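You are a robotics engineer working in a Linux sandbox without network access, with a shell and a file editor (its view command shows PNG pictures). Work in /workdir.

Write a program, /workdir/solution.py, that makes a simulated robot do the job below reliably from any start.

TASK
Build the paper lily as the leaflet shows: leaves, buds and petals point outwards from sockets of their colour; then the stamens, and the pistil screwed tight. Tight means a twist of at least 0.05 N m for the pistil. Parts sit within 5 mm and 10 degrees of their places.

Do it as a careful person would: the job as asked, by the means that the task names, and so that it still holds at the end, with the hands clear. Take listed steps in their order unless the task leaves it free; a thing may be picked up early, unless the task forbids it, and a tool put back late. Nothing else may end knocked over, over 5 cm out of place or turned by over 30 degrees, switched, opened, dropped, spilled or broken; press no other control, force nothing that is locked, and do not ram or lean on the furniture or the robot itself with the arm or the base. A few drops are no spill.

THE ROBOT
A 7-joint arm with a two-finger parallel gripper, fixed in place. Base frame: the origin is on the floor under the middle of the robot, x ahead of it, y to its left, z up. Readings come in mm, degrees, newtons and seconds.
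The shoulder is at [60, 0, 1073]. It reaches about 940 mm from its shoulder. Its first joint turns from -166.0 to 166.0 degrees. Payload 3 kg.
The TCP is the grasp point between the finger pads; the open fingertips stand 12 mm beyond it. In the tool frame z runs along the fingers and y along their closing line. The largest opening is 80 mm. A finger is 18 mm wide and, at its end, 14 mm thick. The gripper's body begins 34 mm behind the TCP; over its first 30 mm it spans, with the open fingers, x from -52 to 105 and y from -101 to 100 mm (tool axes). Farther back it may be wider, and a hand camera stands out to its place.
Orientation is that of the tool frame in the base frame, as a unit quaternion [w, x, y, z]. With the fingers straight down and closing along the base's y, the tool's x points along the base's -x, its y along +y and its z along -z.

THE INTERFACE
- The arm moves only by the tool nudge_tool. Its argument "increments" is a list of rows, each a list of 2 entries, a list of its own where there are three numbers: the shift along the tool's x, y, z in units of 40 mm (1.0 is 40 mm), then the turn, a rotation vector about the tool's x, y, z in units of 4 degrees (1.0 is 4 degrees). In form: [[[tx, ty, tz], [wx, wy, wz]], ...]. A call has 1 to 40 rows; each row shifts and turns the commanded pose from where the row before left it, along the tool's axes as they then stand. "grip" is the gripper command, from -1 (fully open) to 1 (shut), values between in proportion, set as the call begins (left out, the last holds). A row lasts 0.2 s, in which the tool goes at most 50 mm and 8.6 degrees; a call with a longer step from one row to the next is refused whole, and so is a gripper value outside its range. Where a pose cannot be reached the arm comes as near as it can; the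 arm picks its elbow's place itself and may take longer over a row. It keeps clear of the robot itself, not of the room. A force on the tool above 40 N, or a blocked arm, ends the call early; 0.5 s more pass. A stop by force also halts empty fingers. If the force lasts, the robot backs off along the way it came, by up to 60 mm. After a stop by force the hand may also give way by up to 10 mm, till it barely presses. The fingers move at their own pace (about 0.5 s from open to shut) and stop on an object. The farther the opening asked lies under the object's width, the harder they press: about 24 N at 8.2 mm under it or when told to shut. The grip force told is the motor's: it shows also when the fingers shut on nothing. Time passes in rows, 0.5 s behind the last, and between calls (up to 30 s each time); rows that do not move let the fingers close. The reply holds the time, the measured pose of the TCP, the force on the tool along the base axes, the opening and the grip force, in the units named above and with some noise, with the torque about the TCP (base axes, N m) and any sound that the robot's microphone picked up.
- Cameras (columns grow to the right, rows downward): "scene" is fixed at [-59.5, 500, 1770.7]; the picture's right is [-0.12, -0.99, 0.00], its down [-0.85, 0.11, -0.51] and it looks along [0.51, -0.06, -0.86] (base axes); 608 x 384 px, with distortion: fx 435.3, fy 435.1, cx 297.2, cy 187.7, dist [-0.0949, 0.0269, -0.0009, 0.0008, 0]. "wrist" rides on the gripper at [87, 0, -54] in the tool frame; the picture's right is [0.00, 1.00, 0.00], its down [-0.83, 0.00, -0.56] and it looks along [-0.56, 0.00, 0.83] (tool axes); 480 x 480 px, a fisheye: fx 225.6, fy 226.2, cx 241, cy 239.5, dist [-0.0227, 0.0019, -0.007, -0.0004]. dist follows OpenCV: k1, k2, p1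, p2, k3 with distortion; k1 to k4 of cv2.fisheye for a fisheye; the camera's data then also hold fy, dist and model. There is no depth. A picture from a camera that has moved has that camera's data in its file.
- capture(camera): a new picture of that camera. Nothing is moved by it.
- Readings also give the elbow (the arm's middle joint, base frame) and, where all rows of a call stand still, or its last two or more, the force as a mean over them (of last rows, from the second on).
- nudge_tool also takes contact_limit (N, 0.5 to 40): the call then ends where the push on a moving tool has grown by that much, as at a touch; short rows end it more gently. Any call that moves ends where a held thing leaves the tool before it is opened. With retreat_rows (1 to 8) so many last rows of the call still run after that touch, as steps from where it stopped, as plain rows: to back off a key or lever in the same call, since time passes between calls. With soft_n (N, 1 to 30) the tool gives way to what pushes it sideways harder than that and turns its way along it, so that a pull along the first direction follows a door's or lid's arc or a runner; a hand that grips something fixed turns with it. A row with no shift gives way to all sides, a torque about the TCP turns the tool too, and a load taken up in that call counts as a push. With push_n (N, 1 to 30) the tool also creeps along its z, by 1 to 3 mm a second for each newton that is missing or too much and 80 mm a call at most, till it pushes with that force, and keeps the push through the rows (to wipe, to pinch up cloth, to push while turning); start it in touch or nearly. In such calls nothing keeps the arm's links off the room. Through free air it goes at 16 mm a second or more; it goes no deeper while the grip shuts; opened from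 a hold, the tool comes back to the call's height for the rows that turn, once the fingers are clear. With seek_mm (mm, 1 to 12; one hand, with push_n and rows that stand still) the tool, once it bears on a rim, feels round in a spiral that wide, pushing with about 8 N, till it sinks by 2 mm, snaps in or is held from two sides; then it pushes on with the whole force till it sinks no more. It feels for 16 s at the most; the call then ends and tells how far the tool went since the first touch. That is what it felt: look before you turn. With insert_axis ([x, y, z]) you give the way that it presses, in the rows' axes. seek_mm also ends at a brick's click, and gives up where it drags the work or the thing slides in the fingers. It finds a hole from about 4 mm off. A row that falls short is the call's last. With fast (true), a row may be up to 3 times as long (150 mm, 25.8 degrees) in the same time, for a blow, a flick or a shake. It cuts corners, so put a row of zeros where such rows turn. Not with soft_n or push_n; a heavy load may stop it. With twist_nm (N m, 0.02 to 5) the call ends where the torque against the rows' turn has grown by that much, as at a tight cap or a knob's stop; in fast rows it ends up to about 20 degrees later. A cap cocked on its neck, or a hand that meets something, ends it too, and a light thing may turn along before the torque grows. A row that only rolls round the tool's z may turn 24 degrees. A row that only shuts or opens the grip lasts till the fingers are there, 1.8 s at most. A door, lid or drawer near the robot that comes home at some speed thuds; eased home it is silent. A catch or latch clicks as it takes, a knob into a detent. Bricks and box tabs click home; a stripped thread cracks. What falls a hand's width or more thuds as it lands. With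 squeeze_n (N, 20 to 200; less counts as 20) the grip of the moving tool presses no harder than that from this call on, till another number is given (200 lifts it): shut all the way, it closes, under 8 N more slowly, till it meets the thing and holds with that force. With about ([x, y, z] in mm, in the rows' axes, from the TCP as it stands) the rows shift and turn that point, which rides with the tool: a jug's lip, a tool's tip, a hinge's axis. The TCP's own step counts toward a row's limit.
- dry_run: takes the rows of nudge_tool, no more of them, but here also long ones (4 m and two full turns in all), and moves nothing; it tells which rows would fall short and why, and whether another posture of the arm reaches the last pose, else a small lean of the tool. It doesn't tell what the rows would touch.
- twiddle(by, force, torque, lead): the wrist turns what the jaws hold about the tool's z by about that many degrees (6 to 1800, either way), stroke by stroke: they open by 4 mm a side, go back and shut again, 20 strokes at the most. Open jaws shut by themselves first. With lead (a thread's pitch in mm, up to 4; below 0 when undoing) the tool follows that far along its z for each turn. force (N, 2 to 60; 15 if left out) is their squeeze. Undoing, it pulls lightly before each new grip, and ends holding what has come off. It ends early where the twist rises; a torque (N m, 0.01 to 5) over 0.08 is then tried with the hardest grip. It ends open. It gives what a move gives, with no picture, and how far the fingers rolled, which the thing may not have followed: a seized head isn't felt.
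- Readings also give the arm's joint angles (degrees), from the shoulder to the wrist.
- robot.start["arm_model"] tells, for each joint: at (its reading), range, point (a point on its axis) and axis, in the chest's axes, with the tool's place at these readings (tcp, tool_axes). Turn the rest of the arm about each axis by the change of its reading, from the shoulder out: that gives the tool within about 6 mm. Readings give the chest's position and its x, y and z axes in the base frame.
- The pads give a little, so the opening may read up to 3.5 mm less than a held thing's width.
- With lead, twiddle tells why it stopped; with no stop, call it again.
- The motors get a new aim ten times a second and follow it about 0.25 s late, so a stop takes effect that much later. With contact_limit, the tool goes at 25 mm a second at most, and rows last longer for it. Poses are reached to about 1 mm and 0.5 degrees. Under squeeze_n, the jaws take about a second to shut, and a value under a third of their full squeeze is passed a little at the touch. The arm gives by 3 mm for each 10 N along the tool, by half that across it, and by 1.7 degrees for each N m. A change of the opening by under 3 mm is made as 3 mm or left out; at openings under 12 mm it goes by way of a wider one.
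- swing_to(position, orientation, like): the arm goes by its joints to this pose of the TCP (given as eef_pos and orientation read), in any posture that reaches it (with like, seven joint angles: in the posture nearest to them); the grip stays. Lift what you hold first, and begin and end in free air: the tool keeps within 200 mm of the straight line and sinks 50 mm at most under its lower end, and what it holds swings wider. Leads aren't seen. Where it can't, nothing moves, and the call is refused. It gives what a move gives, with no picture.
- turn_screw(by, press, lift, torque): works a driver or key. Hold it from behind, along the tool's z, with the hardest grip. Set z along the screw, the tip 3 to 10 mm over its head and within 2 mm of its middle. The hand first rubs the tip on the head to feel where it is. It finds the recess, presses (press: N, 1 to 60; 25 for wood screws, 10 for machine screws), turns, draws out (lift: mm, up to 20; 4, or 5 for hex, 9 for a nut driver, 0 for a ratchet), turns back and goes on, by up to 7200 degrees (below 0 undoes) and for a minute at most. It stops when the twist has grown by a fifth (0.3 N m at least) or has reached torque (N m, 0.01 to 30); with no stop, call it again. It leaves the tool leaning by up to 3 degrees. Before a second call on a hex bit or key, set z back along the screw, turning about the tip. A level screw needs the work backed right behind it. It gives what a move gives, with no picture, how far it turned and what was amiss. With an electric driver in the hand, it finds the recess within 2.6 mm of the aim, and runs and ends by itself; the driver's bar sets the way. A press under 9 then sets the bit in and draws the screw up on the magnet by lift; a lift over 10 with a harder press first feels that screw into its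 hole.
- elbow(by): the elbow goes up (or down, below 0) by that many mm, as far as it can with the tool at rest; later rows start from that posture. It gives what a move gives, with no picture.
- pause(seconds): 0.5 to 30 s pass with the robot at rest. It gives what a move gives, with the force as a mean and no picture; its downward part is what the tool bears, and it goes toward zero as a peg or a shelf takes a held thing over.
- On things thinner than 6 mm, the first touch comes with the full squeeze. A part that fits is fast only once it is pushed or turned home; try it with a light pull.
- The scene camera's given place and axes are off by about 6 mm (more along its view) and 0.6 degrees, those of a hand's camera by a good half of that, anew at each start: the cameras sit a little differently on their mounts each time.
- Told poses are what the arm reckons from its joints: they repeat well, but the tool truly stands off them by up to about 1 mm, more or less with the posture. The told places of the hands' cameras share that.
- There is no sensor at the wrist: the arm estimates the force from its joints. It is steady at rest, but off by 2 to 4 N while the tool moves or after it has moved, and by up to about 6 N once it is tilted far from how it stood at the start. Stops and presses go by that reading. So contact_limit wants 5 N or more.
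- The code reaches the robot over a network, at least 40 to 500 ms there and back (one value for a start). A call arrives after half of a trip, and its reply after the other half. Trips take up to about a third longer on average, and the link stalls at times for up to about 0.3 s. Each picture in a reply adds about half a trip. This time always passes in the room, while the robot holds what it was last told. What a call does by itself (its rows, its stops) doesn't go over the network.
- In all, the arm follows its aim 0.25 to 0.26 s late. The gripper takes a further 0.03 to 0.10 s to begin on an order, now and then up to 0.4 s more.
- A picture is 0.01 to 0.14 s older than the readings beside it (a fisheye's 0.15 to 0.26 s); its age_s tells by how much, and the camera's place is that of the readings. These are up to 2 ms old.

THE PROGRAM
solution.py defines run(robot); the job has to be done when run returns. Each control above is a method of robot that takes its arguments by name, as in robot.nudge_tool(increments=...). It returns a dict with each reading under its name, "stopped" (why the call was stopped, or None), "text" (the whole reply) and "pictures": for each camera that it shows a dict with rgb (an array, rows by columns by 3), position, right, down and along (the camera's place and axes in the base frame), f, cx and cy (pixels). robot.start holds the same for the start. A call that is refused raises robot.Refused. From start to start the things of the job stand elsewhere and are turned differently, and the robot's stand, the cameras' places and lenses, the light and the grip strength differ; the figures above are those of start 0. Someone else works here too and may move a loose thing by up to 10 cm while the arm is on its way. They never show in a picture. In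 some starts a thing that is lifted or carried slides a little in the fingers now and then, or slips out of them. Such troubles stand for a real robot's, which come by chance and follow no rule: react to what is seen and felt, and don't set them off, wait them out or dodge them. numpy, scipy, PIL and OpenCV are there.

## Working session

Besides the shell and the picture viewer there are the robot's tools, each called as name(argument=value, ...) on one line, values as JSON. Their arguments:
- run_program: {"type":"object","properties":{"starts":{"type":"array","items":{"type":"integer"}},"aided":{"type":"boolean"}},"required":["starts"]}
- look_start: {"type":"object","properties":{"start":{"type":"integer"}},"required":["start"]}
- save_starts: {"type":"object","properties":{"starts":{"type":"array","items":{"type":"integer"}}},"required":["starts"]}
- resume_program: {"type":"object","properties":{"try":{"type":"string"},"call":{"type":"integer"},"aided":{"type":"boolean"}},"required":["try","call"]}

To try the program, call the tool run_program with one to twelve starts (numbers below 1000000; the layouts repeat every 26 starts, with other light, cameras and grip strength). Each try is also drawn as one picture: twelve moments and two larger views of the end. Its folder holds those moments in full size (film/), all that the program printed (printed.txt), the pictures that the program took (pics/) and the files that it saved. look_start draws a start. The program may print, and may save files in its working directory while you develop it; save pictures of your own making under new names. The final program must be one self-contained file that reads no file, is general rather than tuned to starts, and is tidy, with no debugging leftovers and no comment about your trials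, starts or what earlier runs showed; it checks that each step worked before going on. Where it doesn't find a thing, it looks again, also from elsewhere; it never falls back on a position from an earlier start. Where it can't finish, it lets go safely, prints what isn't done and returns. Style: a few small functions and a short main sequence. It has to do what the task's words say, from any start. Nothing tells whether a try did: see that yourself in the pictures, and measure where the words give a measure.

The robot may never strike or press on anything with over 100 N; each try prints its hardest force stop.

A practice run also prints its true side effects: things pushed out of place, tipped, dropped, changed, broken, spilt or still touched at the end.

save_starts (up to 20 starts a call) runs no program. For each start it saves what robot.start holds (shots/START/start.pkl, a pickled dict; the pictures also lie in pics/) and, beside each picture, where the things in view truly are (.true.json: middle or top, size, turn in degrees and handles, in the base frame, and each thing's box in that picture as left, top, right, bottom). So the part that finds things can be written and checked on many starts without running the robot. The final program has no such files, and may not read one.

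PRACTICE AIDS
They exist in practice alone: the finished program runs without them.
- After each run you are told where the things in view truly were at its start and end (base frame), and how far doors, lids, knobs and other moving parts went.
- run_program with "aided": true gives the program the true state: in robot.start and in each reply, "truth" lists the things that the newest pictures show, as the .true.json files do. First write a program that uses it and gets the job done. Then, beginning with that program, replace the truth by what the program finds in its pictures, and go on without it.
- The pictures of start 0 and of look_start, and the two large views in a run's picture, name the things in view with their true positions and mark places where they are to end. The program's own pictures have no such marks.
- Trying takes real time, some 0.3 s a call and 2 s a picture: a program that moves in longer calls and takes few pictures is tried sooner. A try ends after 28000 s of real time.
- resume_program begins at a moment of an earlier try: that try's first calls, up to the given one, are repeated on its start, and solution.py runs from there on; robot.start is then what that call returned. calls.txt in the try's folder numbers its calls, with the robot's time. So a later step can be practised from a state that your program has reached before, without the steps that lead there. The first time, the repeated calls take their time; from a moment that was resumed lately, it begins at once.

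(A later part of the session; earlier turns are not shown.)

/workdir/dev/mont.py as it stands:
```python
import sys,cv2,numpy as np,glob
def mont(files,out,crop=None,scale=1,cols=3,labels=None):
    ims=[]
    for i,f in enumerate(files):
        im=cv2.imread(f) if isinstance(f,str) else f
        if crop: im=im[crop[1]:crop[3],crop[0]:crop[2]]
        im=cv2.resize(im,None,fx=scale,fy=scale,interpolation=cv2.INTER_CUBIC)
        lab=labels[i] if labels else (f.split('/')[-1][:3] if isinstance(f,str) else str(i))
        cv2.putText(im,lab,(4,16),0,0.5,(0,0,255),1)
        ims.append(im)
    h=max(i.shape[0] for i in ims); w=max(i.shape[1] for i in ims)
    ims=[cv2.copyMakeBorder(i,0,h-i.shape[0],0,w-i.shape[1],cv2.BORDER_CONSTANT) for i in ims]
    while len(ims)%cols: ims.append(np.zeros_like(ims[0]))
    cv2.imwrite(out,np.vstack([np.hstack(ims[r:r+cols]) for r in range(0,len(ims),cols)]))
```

run_program(starts=[0,5,6,10], aided=true)

```text
start 0: the program ran to its end; ended at 59 s after 41 calls; force stops 0; side effects: none; picture: runs/015_start0/film.png
truly, at the start (base frame, mm): flower stand middle [544.0, 403.0, 809.0], turned -45.0 degrees; paper leaf middle [432.0, 698.0, 745.0], turned 75.0 degrees; paper leaf middle [264.0, 546.0, 767.0], turned 45.0 degrees; paper leaf middle [364.0, 376.0, 745.0], turned -79.0 degrees; paper bud middle [645.0, 468.0, 747.0], turned 41.0 degrees; paper bud middle [895.0, -4.0, 747.0], turned 176.0 degrees; pink petal middle [263.0, 421.0, 749.0], turned 47.0 degrees; pink petal middle [347.0, 767.0, 745.0], turned -159.0 degrees; pink petal middle [476.0, 578.0, 745.0], turned 139.0 degrees; red petal middle [726.0, 250.0, 751.0], turned -110.0 degrees; red petal middle [908.0, 273.0, 746.0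], turned 2.0 degrees; red petal middle [826.0, 135.0, 751.0], turned 98.0 degrees; stamen ring middle [489.0, 275.0, 766.0], turned 25.0 degrees; pistil middle [663.0, 140.0, 783.0], turned -138.0 degrees; peg board middle [707.0, 158.0, 750.0], turned -48.0 degrees
truly, at the end (base frame, mm): flower stand middle [544.0, 403.0, 809.0], turned -45.0 degrees; paper leaf middle [432.0, 698.0, 745.0], turned 75.0 degrees; paper leaf middle [264.0, 546.0, 767.0], turned 45.0 degrees; paper leaf middle [364.0, 376.0, 745.0], turned -79.0 degrees; paper bud middle [645.0, 468.0, 747.0], turned 41.0 degrees; pink petal middle [263.0, 421.0, 749.0], turned 47.0 degrees; pink petal middle [347.0, 767.0, 745.0], turned -159.0 degrees; pink petal middle [476.0, 578.0, 745.0], turned 139.0 degrees; red petal middle [726.0, 250.0, 751.0], turned -110.0 degrees; red petal middle [908.0, 273.0, 746.0], turned 2.0 degrees; red petal middle [826.0, 135.0, 751.0], turned 98.0 degrees; stamen ring middle [374.0, 258.0, 753.0], turned -16.0 degrees; pistil middle [663.0, 140.0, 783.0], turned -138.0 degrees; leaflet middle [770.0, 608.0, 873.0], turned -44.0 degrees; peg board middle [707.0, 158.0, 750.0], turned -48.0 degrees; peg board middle [283.0, 566.0, 750.0], turned -45.0 degrees
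stamen p [488.9 274.3 797.6] err [-0.1 -0.7 -0.1] F [-0.1, -0.8, 1.3] open 62.1 0.0 t 6.9
shut p [488.9 274.4 797.7] err [-0.1 -0.6  0. ] F [-0.1, -0.7, 1.3] open 45.3 18.8 t 8.6
up p [489.1 274.8 827.8] err [ 0.1 -0.2  0.1] F [1.7, 0.0, -0.5] open 45.3 18.5 t 10.5
shot 1 up [('stamen ring', [489.0, 275.0, 796.0], 25.0, 0)]
15 p [488.8 274.8 927.6] err [-0.2 -0.2 -0.1] F [1.0, -1.0, 1.1] open 45.3 18.5 t 13.3
shot 2 15 [('stamen ring', [489.0, 275.0, 796.0], 25.0, 0)]
25 p [488.4 275.  927.7] err [-0.6  0.   0. ] F [-0.2, -0.1, 1.5] open 45.3 18.4 t 18.0
shot 3 25 [('stamen ring', [488.0, 275.0, 796.0], 25.0, 0)]
40 p [489. 275. 928.] err [0.  0.  0.3] F [0.4, 1.3, -0.1] open 45.3 18.4 t 21.9
shot 4 40 [('stamen ring', [489.0, 275.0, 796.0], 25.0, 0)]
shot 5 over [('stamen ring', [544.0, 403.0, 907.0], 25.0, 0)]
[2.4, 0, 0] [ 2.2 -0.2  0. ]
shot 6 on [('stamen ring', [545.0, 403.0, 879.0], 25.0, 1)]
[1.6, 0, 0] [ 1.8 -0.4 15.9]
shot 7 on [('stamen ring', [545.0, 402.0, 895.0], 25.0, 1)]
[0, 1.6, 0] [-0.1  1.3 25. ]
shot 8 on [('stamen ring', [543.0, 404.0, 904.0], 25.0, 1)]
[-1.6, 0, 0] [-1.4 -0.8 25. ]
shot 9 on [('stamen ring', [542.0, 402.0, 904.0], 25.0, 2)]
[0, -1.6, 0] [-0.1 -1.9 25.1]
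shot 10 on [('stamen ring', [543.0, 400.0, 904.0], 25.0, 3)]
[0, 0, 0] [ 0.6 -0.3 24.8]
shot 11 on [('stamen ring', [543.0, 402.0, 904.0], 25.0, 4)]
shot 12 left []

start 5: the program ran to its end; ended at 65 s after 41 calls; force stops 0; side effects: none; picture: runs/015_start5/film.png
truly, at the start (base frame, mm): flower stand middle [542.0, 289.0, 809.0], turned -114.0 degrees; paper leaf middle [305.0, 261.0, 745.0], turned -49.0 degrees; paper leaf middle [416.0, 184.0, 745.0], turned -137.0 degrees; paper leaf middle [130.0, 596.0, 745.0], turned 17.0 degrees; paper bud middle [489.0, 72.0, 747.0], turned -82.0 degrees; paper bud middle [859.0, -21.0, 747.0], turned 90.0 degrees; pink petal middle [320.0, 687.0, 745.0], turned -169.0 degrees; pink petal middle [442.0, 405.0, 745.0], turned 23.0 degrees; pink petal middle [124.0, 417.0, 752.0], turned 81.0 degrees; red petal middle [469.0, 92.0, 746.0], turned -104.0 degrees; red petal middle [768.0, -148.0, 746.0], turned 174.0 degrees; red petal middle [660.0, 184.0, 746.0], turned -34.0 degrees; stamen ring middle [726.0, 8.0, 775.0], turned 92.0 degrees; pistil middle [629.0, 14.0, 783.0], turned -135.0 degrees; peg board middle [247.0, 460.0, 750.0], turned -45.0 degrees
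truly, at the end (base frame, mm): flower stand middle [542.0, 289.0, 809.0], turned -114.0 degrees; paper leaf middle [305.0, 261.0, 745.0], turned -49.0 degrees; paper leaf middle [416.0, 184.0, 745.0], turned -137.0 degrees; paper leaf middle [130.0, 596.0, 745.0], turned 17.0 degrees; paper bud middle [489.0, 72.0, 747.0], turned -82.0 degrees; paper bud middle [859.0, -21.0, 747.0], turned 90.0 degrees; pink petal middle [320.0, 687.0, 745.0], turned -169.0 degrees; pink petal middle [442.0, 405.0, 745.0], turned 23.0 degrees; pink petal middle [124.0, 417.0, 752.0], turned 81.0 degrees; red petal middle [469.0, 92.0, 746.0], turned -104.0 degrees; red petal middle [768.0, -148.0, 746.0], turned 174.0 degrees; red petal middle [660.0, 184.0, 746.0], turned -34.0 degrees; stamen ring middle [543.0, 290.0, 879.0], turned 92.0 degrees; pistil middle [629.0, 14.0, 783.0], turned -135.0 degrees; leaflet middle [816.0, 422.0, 873.0], turned -37.0 degrees; peg board middle [672.0, 35.0, 750.0], turned -45.0 degrees
stamen p [726.2   8.2 806.6] err [ 0.2  0.2 -0.1] F [0.0, 0.0, 0.6] open 62.0 0.1 t 8.7
shut p [726.2   8.3 806.7] err [0.2 0.3 0. ] F [0.1, 0.0, 0.7] open 45.2 19.6 t 10.5
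up p [726.1   8.4 836.7] err [0.1 0.4 0. ] F [-0.9, 1.0, -0.7] open 45.2 19.2 t 12.3
shot 1 up [('stamen ring', [726.0, 8.0, 805.0], 92.0, 0)]
15 p [726.1   8.3 936.6] err [ 0.1  0.3 -0.1] F [0.2, 0.7, 1.9] open 45.2 19.2 t 14.7
shot 2 15 [('stamen ring', [726.0, 7.0, 805.0], 92.0, 0)]
25 p [726.1   8.1 936.6] err [ 0.1  0.1 -0.1] F [-0.2, -0.2, 0.7] open 45.2 18.9 t 19.0
shot 3 25 [('stamen ring', [726.0, 8.0, 805.0], 92.0, 0)]
40 p [726.    8.2 936.7] err [0.  0.2 0. ] F [0.4, 1.1, 0.6] open 45.2 19.0 t 22.4
shot 4 40 [('stamen ring', [726.0, 8.0, 805.0], 92.0, 0)]
shot 5 over [('stamen ring', [542.0, 288.0, 907.0], 92.0, 1)]
[2.4, 0, 0] [ 2.1 -0.9 25. ]
shot 6 on [('stamen ring', [544.0, 288.0, 904.0], 92.0, 1)]
[1.6, 0, 0] [ 1.3 -1.  24.8]
shot 7 on [('stamen ring', [543.0, 287.0, 904.0], 92.0, 1)]
[0, 1.6, 0] [0.1 0.8 0. ]
shot 8 on [('stamen ring', [542.0, 289.0, 879.0], 92.0, 1)]
[-1.6, 0, 0] [-1.  -0.8  0.1]
shot 9 on [('stamen ring', [542.0, 289.0, 879.0], 92.0, 2)]
[0, -1.6, 0] [-0.8 -2.5  0.1]
shot 10 on [('stamen ring', [542.0, 288.0, 879.0], 92.0, 4)]
[0, 0, 0] [-0.1 -0.9  0. ]
shot 11 on [('stamen ring', [543.0, 289.0, 879.0], 92.0, 2)]
shot 12 left [('stamen ring', [543.0, 290.0, 879.0], 92.0, 0)]

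start 6: the program ran to its end; ended at 78 s after 41 calls; force stops 0; side effects: none; picture: runs/015_start6/film.png
truly, at the start (base frame, mm): flower stand middle [497.0, 340.0, 809.0], turned -147.0 degrees; paper leaf middle [179.0, 349.0, 749.0], turned 108.0 degrees; paper leaf middle [405.0, 251.0, 745.0], turned -48.0 degrees; paper leaf middle [147.0, 585.0, 745.0], turned 61.0 degrees; paper bud middle [548.0, 198.0, 747.0], turned 21.0 degrees; paper bud middle [738.0, -77.0, 750.0], turned -53.0 degrees; pink petal middle [330.0, 741.0, 745.0], turned 131.0 degrees; pink petal middle [386.0, 640.0, 745.0], turned -121.0 degrees; pink petal middle [411.0, 554.0, 745.0], turned 49.0 degrees; red petal middle [681.0, 323.0, 746.0], turned -137.0 degrees; red petal middle [848.0, 123.0, 746.0], turned 12.0 degrees; red petal middle [765.0, 30.0, 773.0], turned 44.0 degrees; stamen ring middle [510.0, 34.0, 775.0], turned 7.0 degrees; pistil middle [591.0, -13.0, 783.0], turned -136.0 degrees; peg board middle [634.0, 8.0, 750.0], turned -46.0 degrees
truly, at the end (base frame, mm): flower stand middle [497.0, 340.0, 809.0], turned -147.0 degrees; paper leaf middle [179.0, 349.0, 749.0], turned 108.0 degrees; paper leaf middle [405.0, 251.0, 745.0], turned -48.0 degrees; paper leaf middle [147.0, 585.0, 745.0], turned 61.0 degrees; paper bud middle [548.0, 198.0, 747.0], turned 21.0 degrees; paper bud middle [737.0, -77.0, 751.0], turned -53.0 degrees; pink petal middle [330.0, 741.0, 745.0], turned 131.0 degrees; pink petal middle [386.0, 640.0, 745.0], turned -121.0 degrees; pink petal middle [411.0, 554.0, 745.0], turned 49.0 degrees; red petal middle [681.0, 323.0, 746.0], turned -137.0 degrees; red petal middle [848.0, 123.0,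 746.0], turned 12.0 degrees; red petal middle [765.0, 30.0, 773.0], turned 44.0 degrees; stamen ring middle [497.0, 341.0, 879.0], turned 7.0 degrees; pistil middle [591.0, -13.0, 783.0], turned -136.0 degrees; leaflet middle [777.0, 489.0, 873.0], turned -43.0 degrees; peg board middle [247.0, 460.0, 750.0], turned -45.0 degrees
stamen p [510.3  34.2 806.4] err [ 0.3  0.2 -0.3] F [-0.3, 2.7, -1.5] open 62.1 0.0 t 7.1
shut p [510.3  34.2 806.5] err [ 0.3  0.2 -0.2] F [-0.2, 2.7, -1.4] open 45.3 18.7 t 9.0
up p [509.6  34.3 836.7] err [-0.4  0.3  0. ] F [-1.4, 2.2, -1.0] open 45.3 18.8 t 11.0
shot 1 up [('stamen ring', [510.0, 34.0, 805.0], 7.0, 0)]
15 p [509.6  34.4 936.7] err [-0.4  0.4  0. ] F [-1.0, 2.3, -0.7] open 45.3 18.9 t 14.1
shot 2 15 [('stamen ring', [510.0, 34.0, 805.0], 7.0, 0)]
25 p [509.9  34.4 937. ] err [-0.1  0.4  0.3] F [0.4, 1.8, 0.1] open 45.3 18.5 t 19.2
shot 3 25 [('stamen ring', [510.0, 34.0, 805.0], 7.0, 0)]
40 p [509.9  33.5 936.8] err [-0.1 -0.5  0.1] F [-0.9, 1.6, 0.4] open 45.3 19.0 t 23.5
shot 4 40 [('stamen ring', [510.0, 33.0, 805.0], 7.0, 0)]
shot 5 over [('stamen ring', [498.0, 339.0, 907.0], 7.0, 0)]
[2.4, 0, 0] [ 3.4  0.3 24.3]
shot 6 on [('stamen ring', [500.0, 340.0, 904.0], 7.0, 1)]
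[1.6, 0, 0] [ 1.6  0.8 -0.4]
shot 7 on [('stamen ring', [498.0, 340.0, 879.0], 7.0, 2)]
[0, 1.6, 0] [ 0.4  2.  -0.6]
shot 8 on [('stamen ring', [497.0, 341.0, 879.0], 7.0, 1)]
[-1.6, 0, 0] [-1.   0.4 -0.6]
shot 9 on [('stamen ring', [497.0, 340.0, 879.0], 7.0, 1)]
[0, -1.6, 0] [-0.4 -1.  -0.4]
shot 10 on [('stamen ring', [497.0, 339.0, 879.0], 7.0, 1)]
[0, 0, 0] [ 0.1  0.9 -0.7]
shot 11 on [('stamen ring', [497.0, 341.0, 879.0], 7.0, 0)]
shot 12 left [('stamen ring', [497.0, 341.0, 879.0], 7.0, 0)]

start 10: the program ran to its end; ended at 59 s after 41 calls; force stops 0; side effects: none; picture: runs/015_start10/film.png
truly, at the start (base frame, mm): flower stand middle [568.0, 431.0, 809.0], turned 70.0 degrees; paper leaf middle [410.0, 529.0, 745.0], turned 45.0 degrees; paper leaf middle [147.0, 749.0, 745.0], turned 179.0 degrees; paper leaf middle [487.0, 320.0, 745.0], turned -41.0 degrees; paper bud middle [635.0, 71.0, 773.0], turned 47.0 degrees; paper bud middle [797.0, -8.0, 747.0], turned 129.0 degrees; pink petal middle [285.0, 368.0, 745.0], turned -34.0 degrees; pink petal middle [374.0, 830.0, 745.0], turned -77.0 degrees; pink petal middle [154.0, 510.0, 751.0], turned 50.0 degrees; red petal middle [471.0, 214.0, 746.0], turned -107.0 degrees; red petal middle [650.0, 255.0, 756.0], turned -131.0 degrees; red petal middle [884.0, 281.0, 746.0], turned -27.0 degrees; stamen ring middle [387.0, 273.0, 766.0], turned -122.0 degrees; pistil middle [594.0, 101.0, 783.0], turned -133.0 degrees; peg board middle [212.0, 566.0, 750.0], turned -45.0 degrees
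truly, at the end (base frame, mm): flower stand middle [568.0, 431.0, 809.0], turned 70.0 degrees; paper leaf middle [410.0, 529.0, 745.0], turned 45.0 degrees; paper leaf middle [147.0, 749.0, 745.0], turned 179.0 degrees; paper leaf middle [487.0, 320.0, 745.0], turned -41.0 degrees; paper bud middle [635.0, 71.0, 773.0], turned 47.0 degrees; paper bud middle [797.0, -8.0, 747.0], turned 129.0 degrees; pink petal middle [285.0, 368.0, 745.0], turned -34.0 degrees; pink petal middle [374.0, 830.0, 745.0], turned -77.0 degrees; pink petal middle [154.0, 510.0, 751.0], turned 50.0 degrees; red petal middle [471.0, 214.0, 746.0], turned -107.0 degrees; red petal middle [650.0, 255.0, 756.0], turned -131.0 degrees; red petal middle [884.0, 281.0, 746.0], turned -27.0 degrees; stamen ring middle [568.0, 430.0, 879.0], turned -122.0 degrees; pistil middle [594.0, 101.0, 783.0], turned -133.0 degrees; leaflet middle [647.0, 681.0, 873.0], turned -38.0 degrees; peg board middle [636.0, 124.0, 750.0], turned -43.0 degrees
stamen p [387.2 273.  797.8] err [0.2 0.  0.1] F [2.0, -0.4, 1.8] open 62.0 0.0 t 6.1
shut p [387.1 273.  797.9] err [0.1 0.  0.2] F [1.9, -0.6, 2.0] open 45.3 17.8 t 7.9
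up p [387.1 272.9 827.7] err [ 0.1 -0.1  0. ] F [0.9, -1.0, -0.4] open 45.3 17.4 t 9.6
shot 1 up [('stamen ring', [387.0, 273.0, 796.0], -122.0, 1)]
15 p [386.6 272.8 927.5] err [-0.4 -0.2 -0.2] F [1.5, -0.1, -2.1] open 45.3 18.0 t 12.1
shot 2 15 [('stamen ring', [387.0, 273.0, 796.0], -122.0, 1)]
25 p [387.  272.6 927.9] err [ 0.  -0.4  0.2] F [1.3, -1.3, -0.5] open 45.3 18.0 t 16.3
shot 3 25 [('stamen ring', [386.0, 273.0, 796.0], -122.0, 1)]
40 p [387.1 272.6 927.5] err [ 0.1 -0.4 -0.2] F [1.6, -0.8, -1.8] open 45.3 17.8 t 19.7
shot 4 40 [('stamen ring', [386.0, 273.0, 796.0], -122.0, 1)]
shot 5 over [('stamen ring', [569.0, 431.0, 907.0], -122.0, 1)]
[2.4, 0, 0] [ 3.2  0.3 25. ]
shot 6 on [('stamen ring', [571.0, 431.0, 904.0], -122.0, 2)]
[1.6, 0, 0] [ 2.6  0.1 24.8]
shot 7 on [('stamen ring', [570.0, 430.0, 904.0], -122.0, 2)]
[0, 1.6, 0] [0.8 1.5 0.1]
shot 8 on [('stamen ring', [568.0, 432.0, 879.0], -122.0, 2)]
[-1.6, 0, 0] [-0.7 -0.3  0.1]
shot 9 on [('stamen ring', [567.0, 430.0, 879.0], -122.0, 1)]
[0, -1.6, 0] [ 1.1 -1.4 25. ]
shot 10 on [('stamen ring', [569.0, 429.0, 904.0], -122.0, 1)]
[0, 0, 0] [0.8 0.  0. ]
shot 11 on [('stamen ring', [569.0, 431.0, 879.0], -122.0, 1)]
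shot 12 left [('stamen ring', [568.0, 430.0, 879.0], -122.0, 0)]
```

```bash
cd /workdir; for f in runs/01[5-8]*/printed.txt; do echo $f; cut -c1-200 $f; done
```

```text
runs/015_start0/printed.txt
stamen p [488.9 274.3 797.6] err [-0.1 -0.7 -0.1] F [-0.1, -0.8, 1.3] open 62.1 0.0 t 6.9
shut p [488.9 274.4 797.7] err [-0.1 -0.6  0. ] F [-0.1, -0.7, 1.3] open 45.3 18.8 t 8.6
up p [489.1 274.8 827.8] err [ 0.1 -0.2  0.1] F [1.7, 0.0, -0.5] open 45.3 18.5 t 10.5
shot 1 up [('stamen ring', [489.0, 275.0, 796.0], 25.0, 0)]
15 p [488.8 274.8 927.6] err [-0.2 -0.2 -0.1] F [1.0, -1.0, 1.1] open 45.3 18.5 t 13.3
shot 2 15 [('stamen ring', [489.0, 275.0, 796.0], 25.0, 0)]
25 p [488.4 275.  927.7] err [-0.6  0.   0. ] F [-0.2, -0.1, 1.5] open 45.3 18.4 t 18.0
shot 3 25 [('stamen ring', [488.0, 275.0, 796.0], 25.0, 0)]
40 p [489. 275. 928.] err [0.  0.  0.3] F [0.4, 1.3, -0.1] open 45.3 18.4 t 21.9
shot 4 40 [('stamen ring', [489.0, 275.0, 796.0], 25.0, 0)]
shot 5 over [('stamen ring', [544.0, 403.0, 907.0], 25.0, 0)]
[2.4, 0, 0] [ 2.2 -0.2  0. ]
shot 6 on [('stamen ring', [545.0, 403.0, 879.0], 25.0, 1)]
[1.6, 0, 0] [ 1.8 -0.4 15.9]
shot 7 on [('stamen ring', [545.0, 402.0, 895.0], 25.0, 1)]
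[0, 1.6, 0] [-0.1  1.3 25. ]
shot 8 on [('stamen ring', [543.0, 404.0, 904.0], 25.0, 1)]
[-1.6, 0, 0] [-1.4 -0.8 25. ]
shot 9 on [('stamen ring', [542.0, 402.0, 904.0], 25.0, 2)]
[0, -1.6, 0] [-0.1 -1.9 25.1]
shot 10 on [('stamen ring', [543.0, 400.0, 904.0], 25.0, 3)]
[0, 0, 0] [ 0.6 -0.3 24.8]
shot 11 on [('stamen ring', [543.0, 402.0, 904.0], 25.0, 4)]
shot 12 left []
runs/015_start10/printed.txt
stamen p [387.2 273.  797.8] err [0.2 0.  0.1] F [2.0, -0.4, 1.8] open 62.0 0.0 t 6.1
shut p [387.1 273.  797.9] err [0.1 0.  0.2] F [1.9, -0.6, 2.0] open 45.3 17.8 t 7.9
up p [387.1 272.9 827.7] err [ 0.1 -0.1  0. ] F [0.9, -1.0, -0.4] open 45.3 17.4 t 9.6
shot 1 up [('stamen ring', [387.0, 273.0, 796.0], -122.0, 1)]
15 p [386.6 272.8 927.5] err [-0.4 -0.2 -0.2] F [1.5, -0.1, -2.1] open 45.3 18.0 t 12.1
shot 2 15 [('stamen ring', [387.0, 273.0, 796.0], -122.0, 1)]
25 p [387.  272.6 927.9] err [ 0.  -0.4  0.2] F [1.3, -1.3, -0.5] open 45.3 18.0 t 16.3
shot 3 25 [('stamen ring', [386.0, 273.0, 796.0], -122.0, 1)]
40 p [387.1 272.6 927.5] err [ 0.1 -0.4 -0.2] F [1.6, -0.8, -1.8] open 45.3 17.8 t 19.7
shot 4 40 [('stamen ring', [386.0, 273.0, 796.0], -122.0, 1)]
shot 5 over [('stamen ring', [569.0, 431.0, 907.0], -122.0, 1)]
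[2.4, 0, 0] [ 3.2  0.3 25. ]
shot 6 on [('stamen ring', [571.0, 431.0, 904.0], -122.0, 2)]
[1.6, 0, 0] [ 2.6  0.1 24.8]
shot 7 on [('stamen ring', [570.0, 430.0, 904.0], -122.0, 2)]
[0, 1.6, 0] [0.8 1.5 0.1]
shot 8 on [('stamen ring', [568.0, 432.0, 879.0], -122.0, 2)]
[-1.6, 0, 0] [-0.7 -0.3  0.1]
shot 9 on [('stamen ring', [567.0, 430.0, 879.0], -122.0, 1)]
[0, -1.6, 0] [ 1.1 -1.4 25. ]
shot 10 on [('stamen ring', [569.0, 429.0, 904.0], -122.0, 1)]
[0, 0, 0] [0.8 0.  0. ]
shot 11 on [('stamen ring', [569.0, 431.0, 879.0], -122.0, 1)]
shot 12 left [('stamen ring', [568.0, 430.0, 879.0], -122.0, 0)]
runs/015_start5/printed.txt
stamen p [726.2   8.2 806.6] err [ 0.2  0.2 -0.1] F [0.0, 0.0, 0.6] open 62.0 0.1 t 8.7
shut p [726.2   8.3 806.7] err [0.2 0.3 0. ] F [0.1, 0.0, 0.7] open 45.2 19.6 t 10.5
up p [726.1   8.4 836.7] err [0.1 0.4 0. ] F [-0.9, 1.0, -0.7] open 45.2 19.2 t 12.3
shot 1 up [('stamen ring', [726.0, 8.0, 805.0], 92.0, 0)]
15 p [726.1   8.3 936.6] err [ 0.1  0.3 -0.1] F [0.2, 0.7, 1.9] open 45.2 19.2 t 14.7
shot 2 15 [('stamen ring', [726.0, 7.0, 805.0], 92.0, 0)]
25 p [726.1   8.1 936.6] err [ 0.1  0.1 -0.1] F [-0.2, -0.2, 0.7] open 45.2 18.9 t 19.0
shot 3 25 [('stamen ring', [726.0, 8.0, 805.0], 92.0, 0)]
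40 p [726.    8.2 936.7] err [0.  0.2 0. ] F [0.4, 1.1, 0.6] open 45.2 19.0 t 22.4
shot 4 40 [('stamen ring', [726.0, 8.0, 805.0], 92.0, 0)]
shot 5 over [('stamen ring', [542.0, 288.0, 907.0], 92.0, 1)]
[2.4, 0, 0] [ 2.1 -0.9 25. ]
shot 6 on [('stamen ring', [544.0, 288.0, 904.0], 92.0, 1)]
[1.6, 0, 0] [ 1.3 -1.  24.8]
shot 7 on [('stamen ring', [543.0, 287.0, 904.0], 92.0, 1)]
[0, 1.6, 0] [0.1 0.8 0. ]
shot 8 on [('stamen ring', [542.0, 289.0, 879.0], 92.0, 1)]
[-1.6, 0, 0] [-1.  -0.8  0.1]
shot 9 on [('stamen ring', [542.0, 289.0, 879.0], 92.0, 2)]
[0, -1.6, 0] [-0.8 -2.5  0.1]
shot 10 on [('stamen ring', [542.0, 288.0, 879.0], 92.0, 4)]
[0, 0, 0] [-0.1 -0.9  0. ]
shot 11 on [('stamen ring', [543.0, 289.0, 879.0], 92.0, 2)]
shot 12 left [('stamen ring', [543.0, 290.0, 879.0], 92.0, 0)]
runs/015_start6/printed.txt
stamen p [510.3  34.2 806.4] err [ 0.3  0.2 -0.3] F [-0.3, 2.7, -1.5] open 62.1 0.0 t 7.1
shut p [510.3  34.2 806.5] err [ 0.3  0.2 -0.2] F [-0.2, 2.7, -1.4] open 45.3 18.7 t 9.0
up p [509.6  34.3 836.7] err [-0.4  0.3  0. ] F [-1.4, 2.2, -1.0] open 45.3 18.8 t 11.0
shot 1 up [('stamen ring', [510.0, 34.0, 805.0], 7.0, 0)]
15 p [509.6  34.4 936.7] err [-0.4  0.4  0. ] F [-1.0, 2.3, -0.7] open 45.3 18.9 t 14.1
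shot 2 15 [('stamen ring', [510.0, 34.0, 805.0], 7.0, 0)]
25 p [509.9  34.4 937. ] err [-0.1  0.4  0.3] F [0.4, 1.8, 0.1] open 45.3 18.5 t 19.2
shot 3 25 [('stamen ring', [510.0, 34.0, 805.0], 7.0, 0)]
40 p [509.9  33.5 936.8] err [-0.1 -0.5  0.1] F [-0.9, 1.6, 0.4] open 45.3 19.0 t 23.5
shot 4 40 [('stamen ring', [510.0, 33.0, 805.0], 7.0, 0)]
shot 5 over [('stamen ring', [498.0, 339.0, 907.0], 7.0, 0)]
[2.4, 0, 0] [ 3.4  0.3 24.3]
shot 6 on [('stamen ring', [500.0, 340.0, 904.0], 7.0, 1)]
[1.6, 0, 0] [ 1.6  0.8 -0.4]
shot 7 on [('stamen ring', [498.0, 340.0, 879.0], 7.0, 2)]
[0, 1.6, 0] [ 0.4  2.  -0.6]
shot 8 on [('stamen ring', [497.0, 341.0, 879.0], 7.0, 1)]
[-1.6, 0, 0] [-1.   0.4 -0.6]
shot 9 on [('stamen ring', [497.0, 340.0, 879.0], 7.0, 1)]
[0, -1.6, 0] [-0.4 -1.  -0.4]
shot 10 on [('stamen ring', [497.0, 339.0, 879.0], 7.0, 1)]
[0, 0, 0] [ 0.1  0.9 -0.7]
shot 11 on [('stamen ring', [497.0, 341.0, 879.0], 7.0, 0)]
shot 12 left [('stamen ring', [497.0, 341.0, 879.0], 7.0, 0)]
```

```bash
mkdir -p /workdir/src; cd /workdir; cat > src/p0_head.py <<'E'
"""Builds the paper lily. Lengths are in mm, angles in degrees, poses are 4 x 4 matrices."""
from dataclasses import dataclass, field
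from functools import cached_property, lru_cache
from itertools import product

import cv2
import numpy as np
from scipy import ndimage
from scipy.spatial import ConvexHull, cKDTree
from scipy.spatial.transform import Rotation

TABLE = 740.0
SHOULDER = np.array([60.0, 0.0, 1073.0])
X, Y, Z = np.eye(3)


class Trouble(Exception):
    """A step did not work out; the caller looks again and retries."""


# ---------------------------------------------------------------- poses

def unit(vector):
    return np.asarray(vector, float) / np.linalg.norm(vector)


def shift(*offset):
    pose = np.eye(4)
    pose[:3, 3] = np.hstack(offset)
    return pose


def turn(axis, angle):
    pose = np.eye(4)
    pose[:3, :3] = cv2.Rodrigues(np.radians(angle) * np.asarray(axis, float))[0]
    return pose


def apply(pose, points):
    return np.asarray(points) @ pose[:3, :3].T + pose[:3, 3]


def inverse(pose):
    return np.linalg.inv(pose)


def placed(pose, position):
    """The orientation of a pose at another position."""
    return shift(np.asarray(position) - pose[:3, 3]) @ pose


def twisted(pose, twist):
    """A pose shifted by twist[:3] and turned about its own origin by twist[3:]."""
    return placed(turn(twist[3:], 1) @ pose, pose[:3, 3] + twist[:3])


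def difference(pose, other):
    """The twist that takes a pose to another."""
    rotation = Rotation.from_matrix(other[:3, :3] @ pose[:3, :3].T)
    return np.r_[other[:3, 3] - pose[:3, 3], rotation.as_rotvec(degrees=True)]


def apart(pose, other):
    """Distance and angle between two poses."""
    return np.linalg.norm(difference(pose, other).reshape(2, 3), axis=1)


def tilt(pose):
    return np.degrees(np.arccos(np.clip(pose[2, 2], -1, 1)))


def azimuth(vector):
    return np.degrees(np.arctan2(vector[1], vector[0]))


def heading(angle):
    return turn(Z, angle)[:3, 0]


def radius(position):
    return np.linalg.norm((position - SHOULDER)[..., :2], axis=-1)


def downward(camera_side, lean=0.0):
    """A tool that points down, leaning its fingers towards the camera's side."""
    return turn(Z, camera_side) @ turn(Y, -lean) @ turn(X, 180)

E
cat > src/p3_arm.py <<'E'

# ---------------------------------------------------------------- the arm

class Joints:
    """The arm's kinematics, to tell beforehand what it can reach and how it gets there."""

    def __init__(self, start):
        model, chest = start["arm_model"], np.array(start["chest position"])
        self.zero = np.array(model["at"])
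        self.low, self.high = (np.array(model["range"]) + [5, -5]).T
        self.low[3] = 36
        self.points = model["point"] + chest
        self.axes = np.array([unit(axis) for axis in model["axis"]])
        self.tool = shift(model["tcp"] + chest)
        self.tool[:3, :3] = np.transpose(model["tool_axes"])

    def forward(self, angles):
        """Tool poses, joint positions and joint axes for rows of joint angles."""
        poses = np.tile(np.eye(4), (len(angles), 1, 1))
        points, axes = [], []
        for point, axis, angle in zip(self.points, self.axes, np.radians(angles - self.zero).T):
            points.append(poses[:, :3, :3] @ point + poses[:, :3, 3])
            axes.append(poses[:, :3, :3] @ axis)
            cross, angle = np.cross(np.eye(3), axis), angle[:, None, None]
            spin = np.eye(3) + np.sin(angle) * cross + (1 - np.cos(angle)) * cross @ cross
            poses[:, :3, :3] = poses[:, :3, :3] @ spin
            poses[:, :3, 3] = points[-1] - poses[:, :3, :3] @ point
        return poses @ self.tool, np.stack(points, 1), np.stack(axes, 1)

    def solve(self, goal, near=None):
        """Joint angles for a tool pose, close to the given ones if any, or None."""
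        if stretch(goal) > 720:
            return None
        side = azimuth(goal[:3, 3] - SHOULDER)
        seeds = [[side, 25, 0, 100, wrist, 60, roll] for wrist in (-50, 0, 50) for roll in (-170, -45, 80)]
        angles = np.array(seeds if near is None else [near], float)
        for step in range(45):
            poses, points, axes = self.forward(angles)
            spin = Rotation.from_matrix(goal[:3, :3] @ poses[:, :3, :3].transpose(0, 2, 1))
            error = np.hstack([(goal[:3, 3] - poses[:, :3, 3]) / 300, spin.as_rotvec()])[..., None]
            good = np.linalg.norm(error, axis=(1, 2)) < 0.003
            if good.any() and (step >= 20 or near is not None):
                angles = angles[good]
                return angles[np.argmin(abs(angles[:, 2]) + 0.3 * abs(angles[:, 4]) + 0.1 * abs(angles[:, 6] + 45))]
            slopes = np.concatenate([np.cross(axes, poses[:, None, :3, 3] - points) / 300, axes], 2)
            back = slopes @ np.linalg.inv(slopes.transpose(0, 2, 1) @ slopes + 1e-3 * np.eye(6))
            relax = -np.radians(angles * np.eye(7)[2])[..., None] * (0.2 if step < 15 and near is None else 0)
            change = np.degrees(back @ (error - slopes.transpose(0, 2, 1) @ relax) + relax)[..., 0]
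            change /= np.maximum(1, abs(change).max(1, keepdims=True) / 25)
            angles = np.clip(angles + change, self.low, self.high)
        return None


def stretch(tool):
    """The least distance from the shoulder to the wrist for a tool pose; the arm spans 719 mm."""
    shoulder = apply(inverse(tool), SHOULDER) + 210 * Z
    return np.hypot(np.hypot(*shoulder[:2]) - 88, shoulder[2])


class Arm:
    """The robot's controls in terms of poses."""
    STILL = [[0, 0, 0], [0, 0, 0]]

    def __init__(self, robot):
        self.robot, self.reading = robot, robot.start
        self.joints = Joints(robot.start)
        self.aim = self.pose
        self.mount = np.eye(4)

    @property
    def pose(self):
        pose = shift(self.reading["eef_pos"])
        pose[:3, :3] = Rotation.from_quat(np.roll(self.reading["orientation"], -1)).as_matrix()
        return pose

    @property
    def angles(self):
        return np.array(self.reading["joint angles"])

    @property
    def opening(self):
        return self.reading["opening"]

    def call(self, control, **arguments):
        try:
            self.reading = getattr(self.robot, control)(**arguments)
        except self.robot.Refused as refusal:
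            raise Trouble(str(refusal)) from None
        return self.reading["stopped"]

    def glide(self, goal, step=45.0, rest=1, **options):
        """Moves the tool in a straight line. Returns why it stopped short, or None."""
        twist = difference(self.aim, goal)
        distance, angle = apart(self.aim, goal)
        count = int(max(distance / step, angle / min(8, step))) + 1
        rows = []
        for row in range(count):
            axes = twisted(self.aim, twist * row / count)[:3, :3]
            rows.append([(twist[:3] @ axes / count / 40).tolist(), (twist[3:] @ axes / count / 4).tolist()])
        rows += [self.STILL] * rest
        for first in range(0, len(rows), 40):
            stopped = self.call("nudge_tool", increments=rows[first:first + 40], **options)
            if stopped:
                self.aim = self.pose
                return stopped
        self.aim = goal
        return None

    def settle(self, goal, step=15.0):
        """Moves to a pose and takes out most of what the arm falls short by."""
        stopped = self.glide(goal, step, rest=2)
        for _ in range(2):
            error = difference(self.pose, goal)
            if stopped or np.linalg.norm(error[:3]) < 0.55:
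                break
            self.aim = twisted(goal, -0.75 * error)
            stopped = self.glide(goal, rest=2)
        return stopped

    def swing(self, goal, angles):
        orientation = np.roll(Rotation.from_matrix(goal[:3, :3]).as_quat(), 1)
        stopped = self.call("swing_to", position=goal[:3, 3].tolist(), orientation=orientation.tolist(),
                            like=angles.tolist())
        self.aim = self.pose if stopped else goal
        return stopped

    def open(self, width):
        self.call("nudge_tool", increments=[self.STILL] * 2, grip=1 - min(width, 80) / 40)

    def shut(self, force):
        stopped = self.call("nudge_tool", increments=[self.STILL] * 2, grip=1, squeeze_n=force)
        if stopped:
            self.aim = self.pose
        return stopped

    def look(self):
        self.call("nudge_tool", increments=[self.STILL])
        self.call("capture", camera="wrist")
        return View(self.reading["pictures"]["wrist"], self)

E
cat > dev/c1.py <<'E'
class View:
    def __init__(s, pic, arm): s.pic = pic; s.tool = arm.pose; s.opening = arm.opening; s.truth = arm.reading.get('truth')
def run(robot):
    import pickle
    arm = Arm(robot); out = []
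    def go(g):
        q = arm.joints.solve(g)
        if q is None: print('no ik'); return
        arm.swing(g, q); v = arm.look(); out.append(dict(pic=v.pic, tool=v.tool, opening=v.opening, truth=v.truth))
    arm.glide(placed(arm.aim, np.r_[arm.aim[:2, 3], 1070]))
    for r, azs in ((510, (100, 73, 45, 17, -10)), (720, (-8, 18, 45, 72, 98))):
        for az in azs: go(placed(downward(az - 8, 25), SHOULDER + r * heading(az) - 13 * Z))
    S = np.array([t for o in out for t in o['truth'] if 'stand' in t['name']][0]['centre']); az = azimuth(S - SHOULDER)
    for a in (-20, -100, -180, -265):
        R = downward(az + a, 0); go(placed(R, np.r_[S[:2], 935] - 10 * heading(az + a)))
    pickle.dump(dict(views=out, start={k: v for k, v in robot.start.items()}), open('survey.pkl', 'wb'))
E
cat src/p0_head.py src/p3_arm.py dev/c1.py > solution.py
```

```text
(no output)
```

run_program(starts=[1], aided=true)

```text
start 1: the program crashed; ended at 8 s after 4 calls; force stops 0; side effects: none; picture: runs/016_start1/film.png
truly, at the start (base frame, mm): flower stand middle [311.0, 391.0, 809.0], turned 63.0 degrees; paper leaf middle [3.0, 668.0, 749.0], turned -52.0 degrees; paper leaf middle [296.0, 846.0, 745.0], turned -45.0 degrees; paper leaf middle [316.0, 637.0, 745.0], turned -48.0 degrees; paper bud middle [554.0, 63.0, 750.0], turned -91.0 degrees; pink petal middle [43.0, 782.0, 749.0], turned -52.0 degrees; pink petal middle [166.0, 477.0, 749.0], turned 85.0 degrees; pink petal middle [402.0, 522.0, 745.0], turned -115.0 degrees; red petal middle [528.0, 396.0, 746.0], turned 41.0 degrees; red petal middle [583.0, 270.0, 773.0], turned 44.0 degrees; red petal middle [636.0, 217.0, 773.0], turned 44.0 degrees; stamen ring middle [776.0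, 281.0, 766.0], turned 142.0 degrees; pistil middle [462.0, 173.0, 783.0], turned -136.0 degrees; peg board middle [98.0, 599.0, 750.0], turned -42.0 degrees
truly, at the end (base frame, mm): flower stand middle [311.0, 391.0, 809.0], turned 63.0 degrees; paper leaf middle [3.0, 668.0, 749.0], turned -52.0 degrees; paper leaf middle [296.0, 846.0, 745.0], turned -45.0 degrees; paper leaf middle [316.0, 637.0, 745.0], turned -48.0 degrees; paper bud middle [639.0, -37.0, 747.0], turned 32.0 degrees; paper bud middle [554.0, 63.0, 750.0], turned -91.0 degrees; pink petal middle [43.0, 782.0, 749.0], turned -52.0 degrees; pink petal middle [166.0, 477.0, 749.0], turned 85.0 degrees; pink petal middle [402.0, 522.0, 745.0], turned -115.0 degrees; red petal middle [528.0, 396.0, 746.0], turned 41.0 degrees; red petal middle [583.0, 270.0, 773.0], turned 44.0 degrees; red petal middle [636.0, 217.0, 773.0], turned 44.0 degrees; stamen ring middle [776.0, 281.0, 766.0], turned 142.0 degrees; pistil middle [462.0, 173.0, 783.0], turned -136.0 degrees; peg board middle [98.0, 599.0, 750.0], turned -42.0 degrees
Traceback (most recent call last):
  File "solution.py", line 239, in run
    for az in azs: go(placed(downward(az - 8, 25), SHOULDER + r * heading(az) - 13 * Z))
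                   ~~^^^^^^^^^^^^^^^^^^^^^^^^^^^^^^^^^^^^^^^^^^^^^^^^^^^^^^^^^^^^^^^^^^^
  File "solution.py", line 236, in go
    arm.swing(g, q); v = arm.look(); out.append(dict(pic=v.pic, tool=v.tool, opening=v.opening, truth=v.truth))
                         ~~~~~~~~^^
  File "solution.py", line 226, in look
    return View(self.reading["pictures"]["wrist"], self)
  File "solution.py", line 229, in __init__
    def __init__(s, pic, arm): s.pic = pic; s.tool = arm.pose; s.opening = arm.opening; s.truth = arm.reading.get('truth')
                                                     ^^^^^^^^
  File "solution.py", line 159, in pose
    pose = shift(self.reading["eef_pos"])
                 ~~~~~~~~~~~~^^^^^^^^^^^
KeyError: 'eef_pos'
```

```bash
cd /workdir; ls runs/016_start1 . ; ./py - <<'E'
from mont import *
f=sorted(glob.glob('runs/016_start1/pics/*wrist.png'))
mont(f[1:],'tmp/a.png',scale=.8,cols=5)
E
```

```text
.:
dev
pics
py
runs
shots
solution.py
src
start0
tmp

runs/016_start1:
calls.txt
film
film.png
pics
printed.txt
solution.py
```

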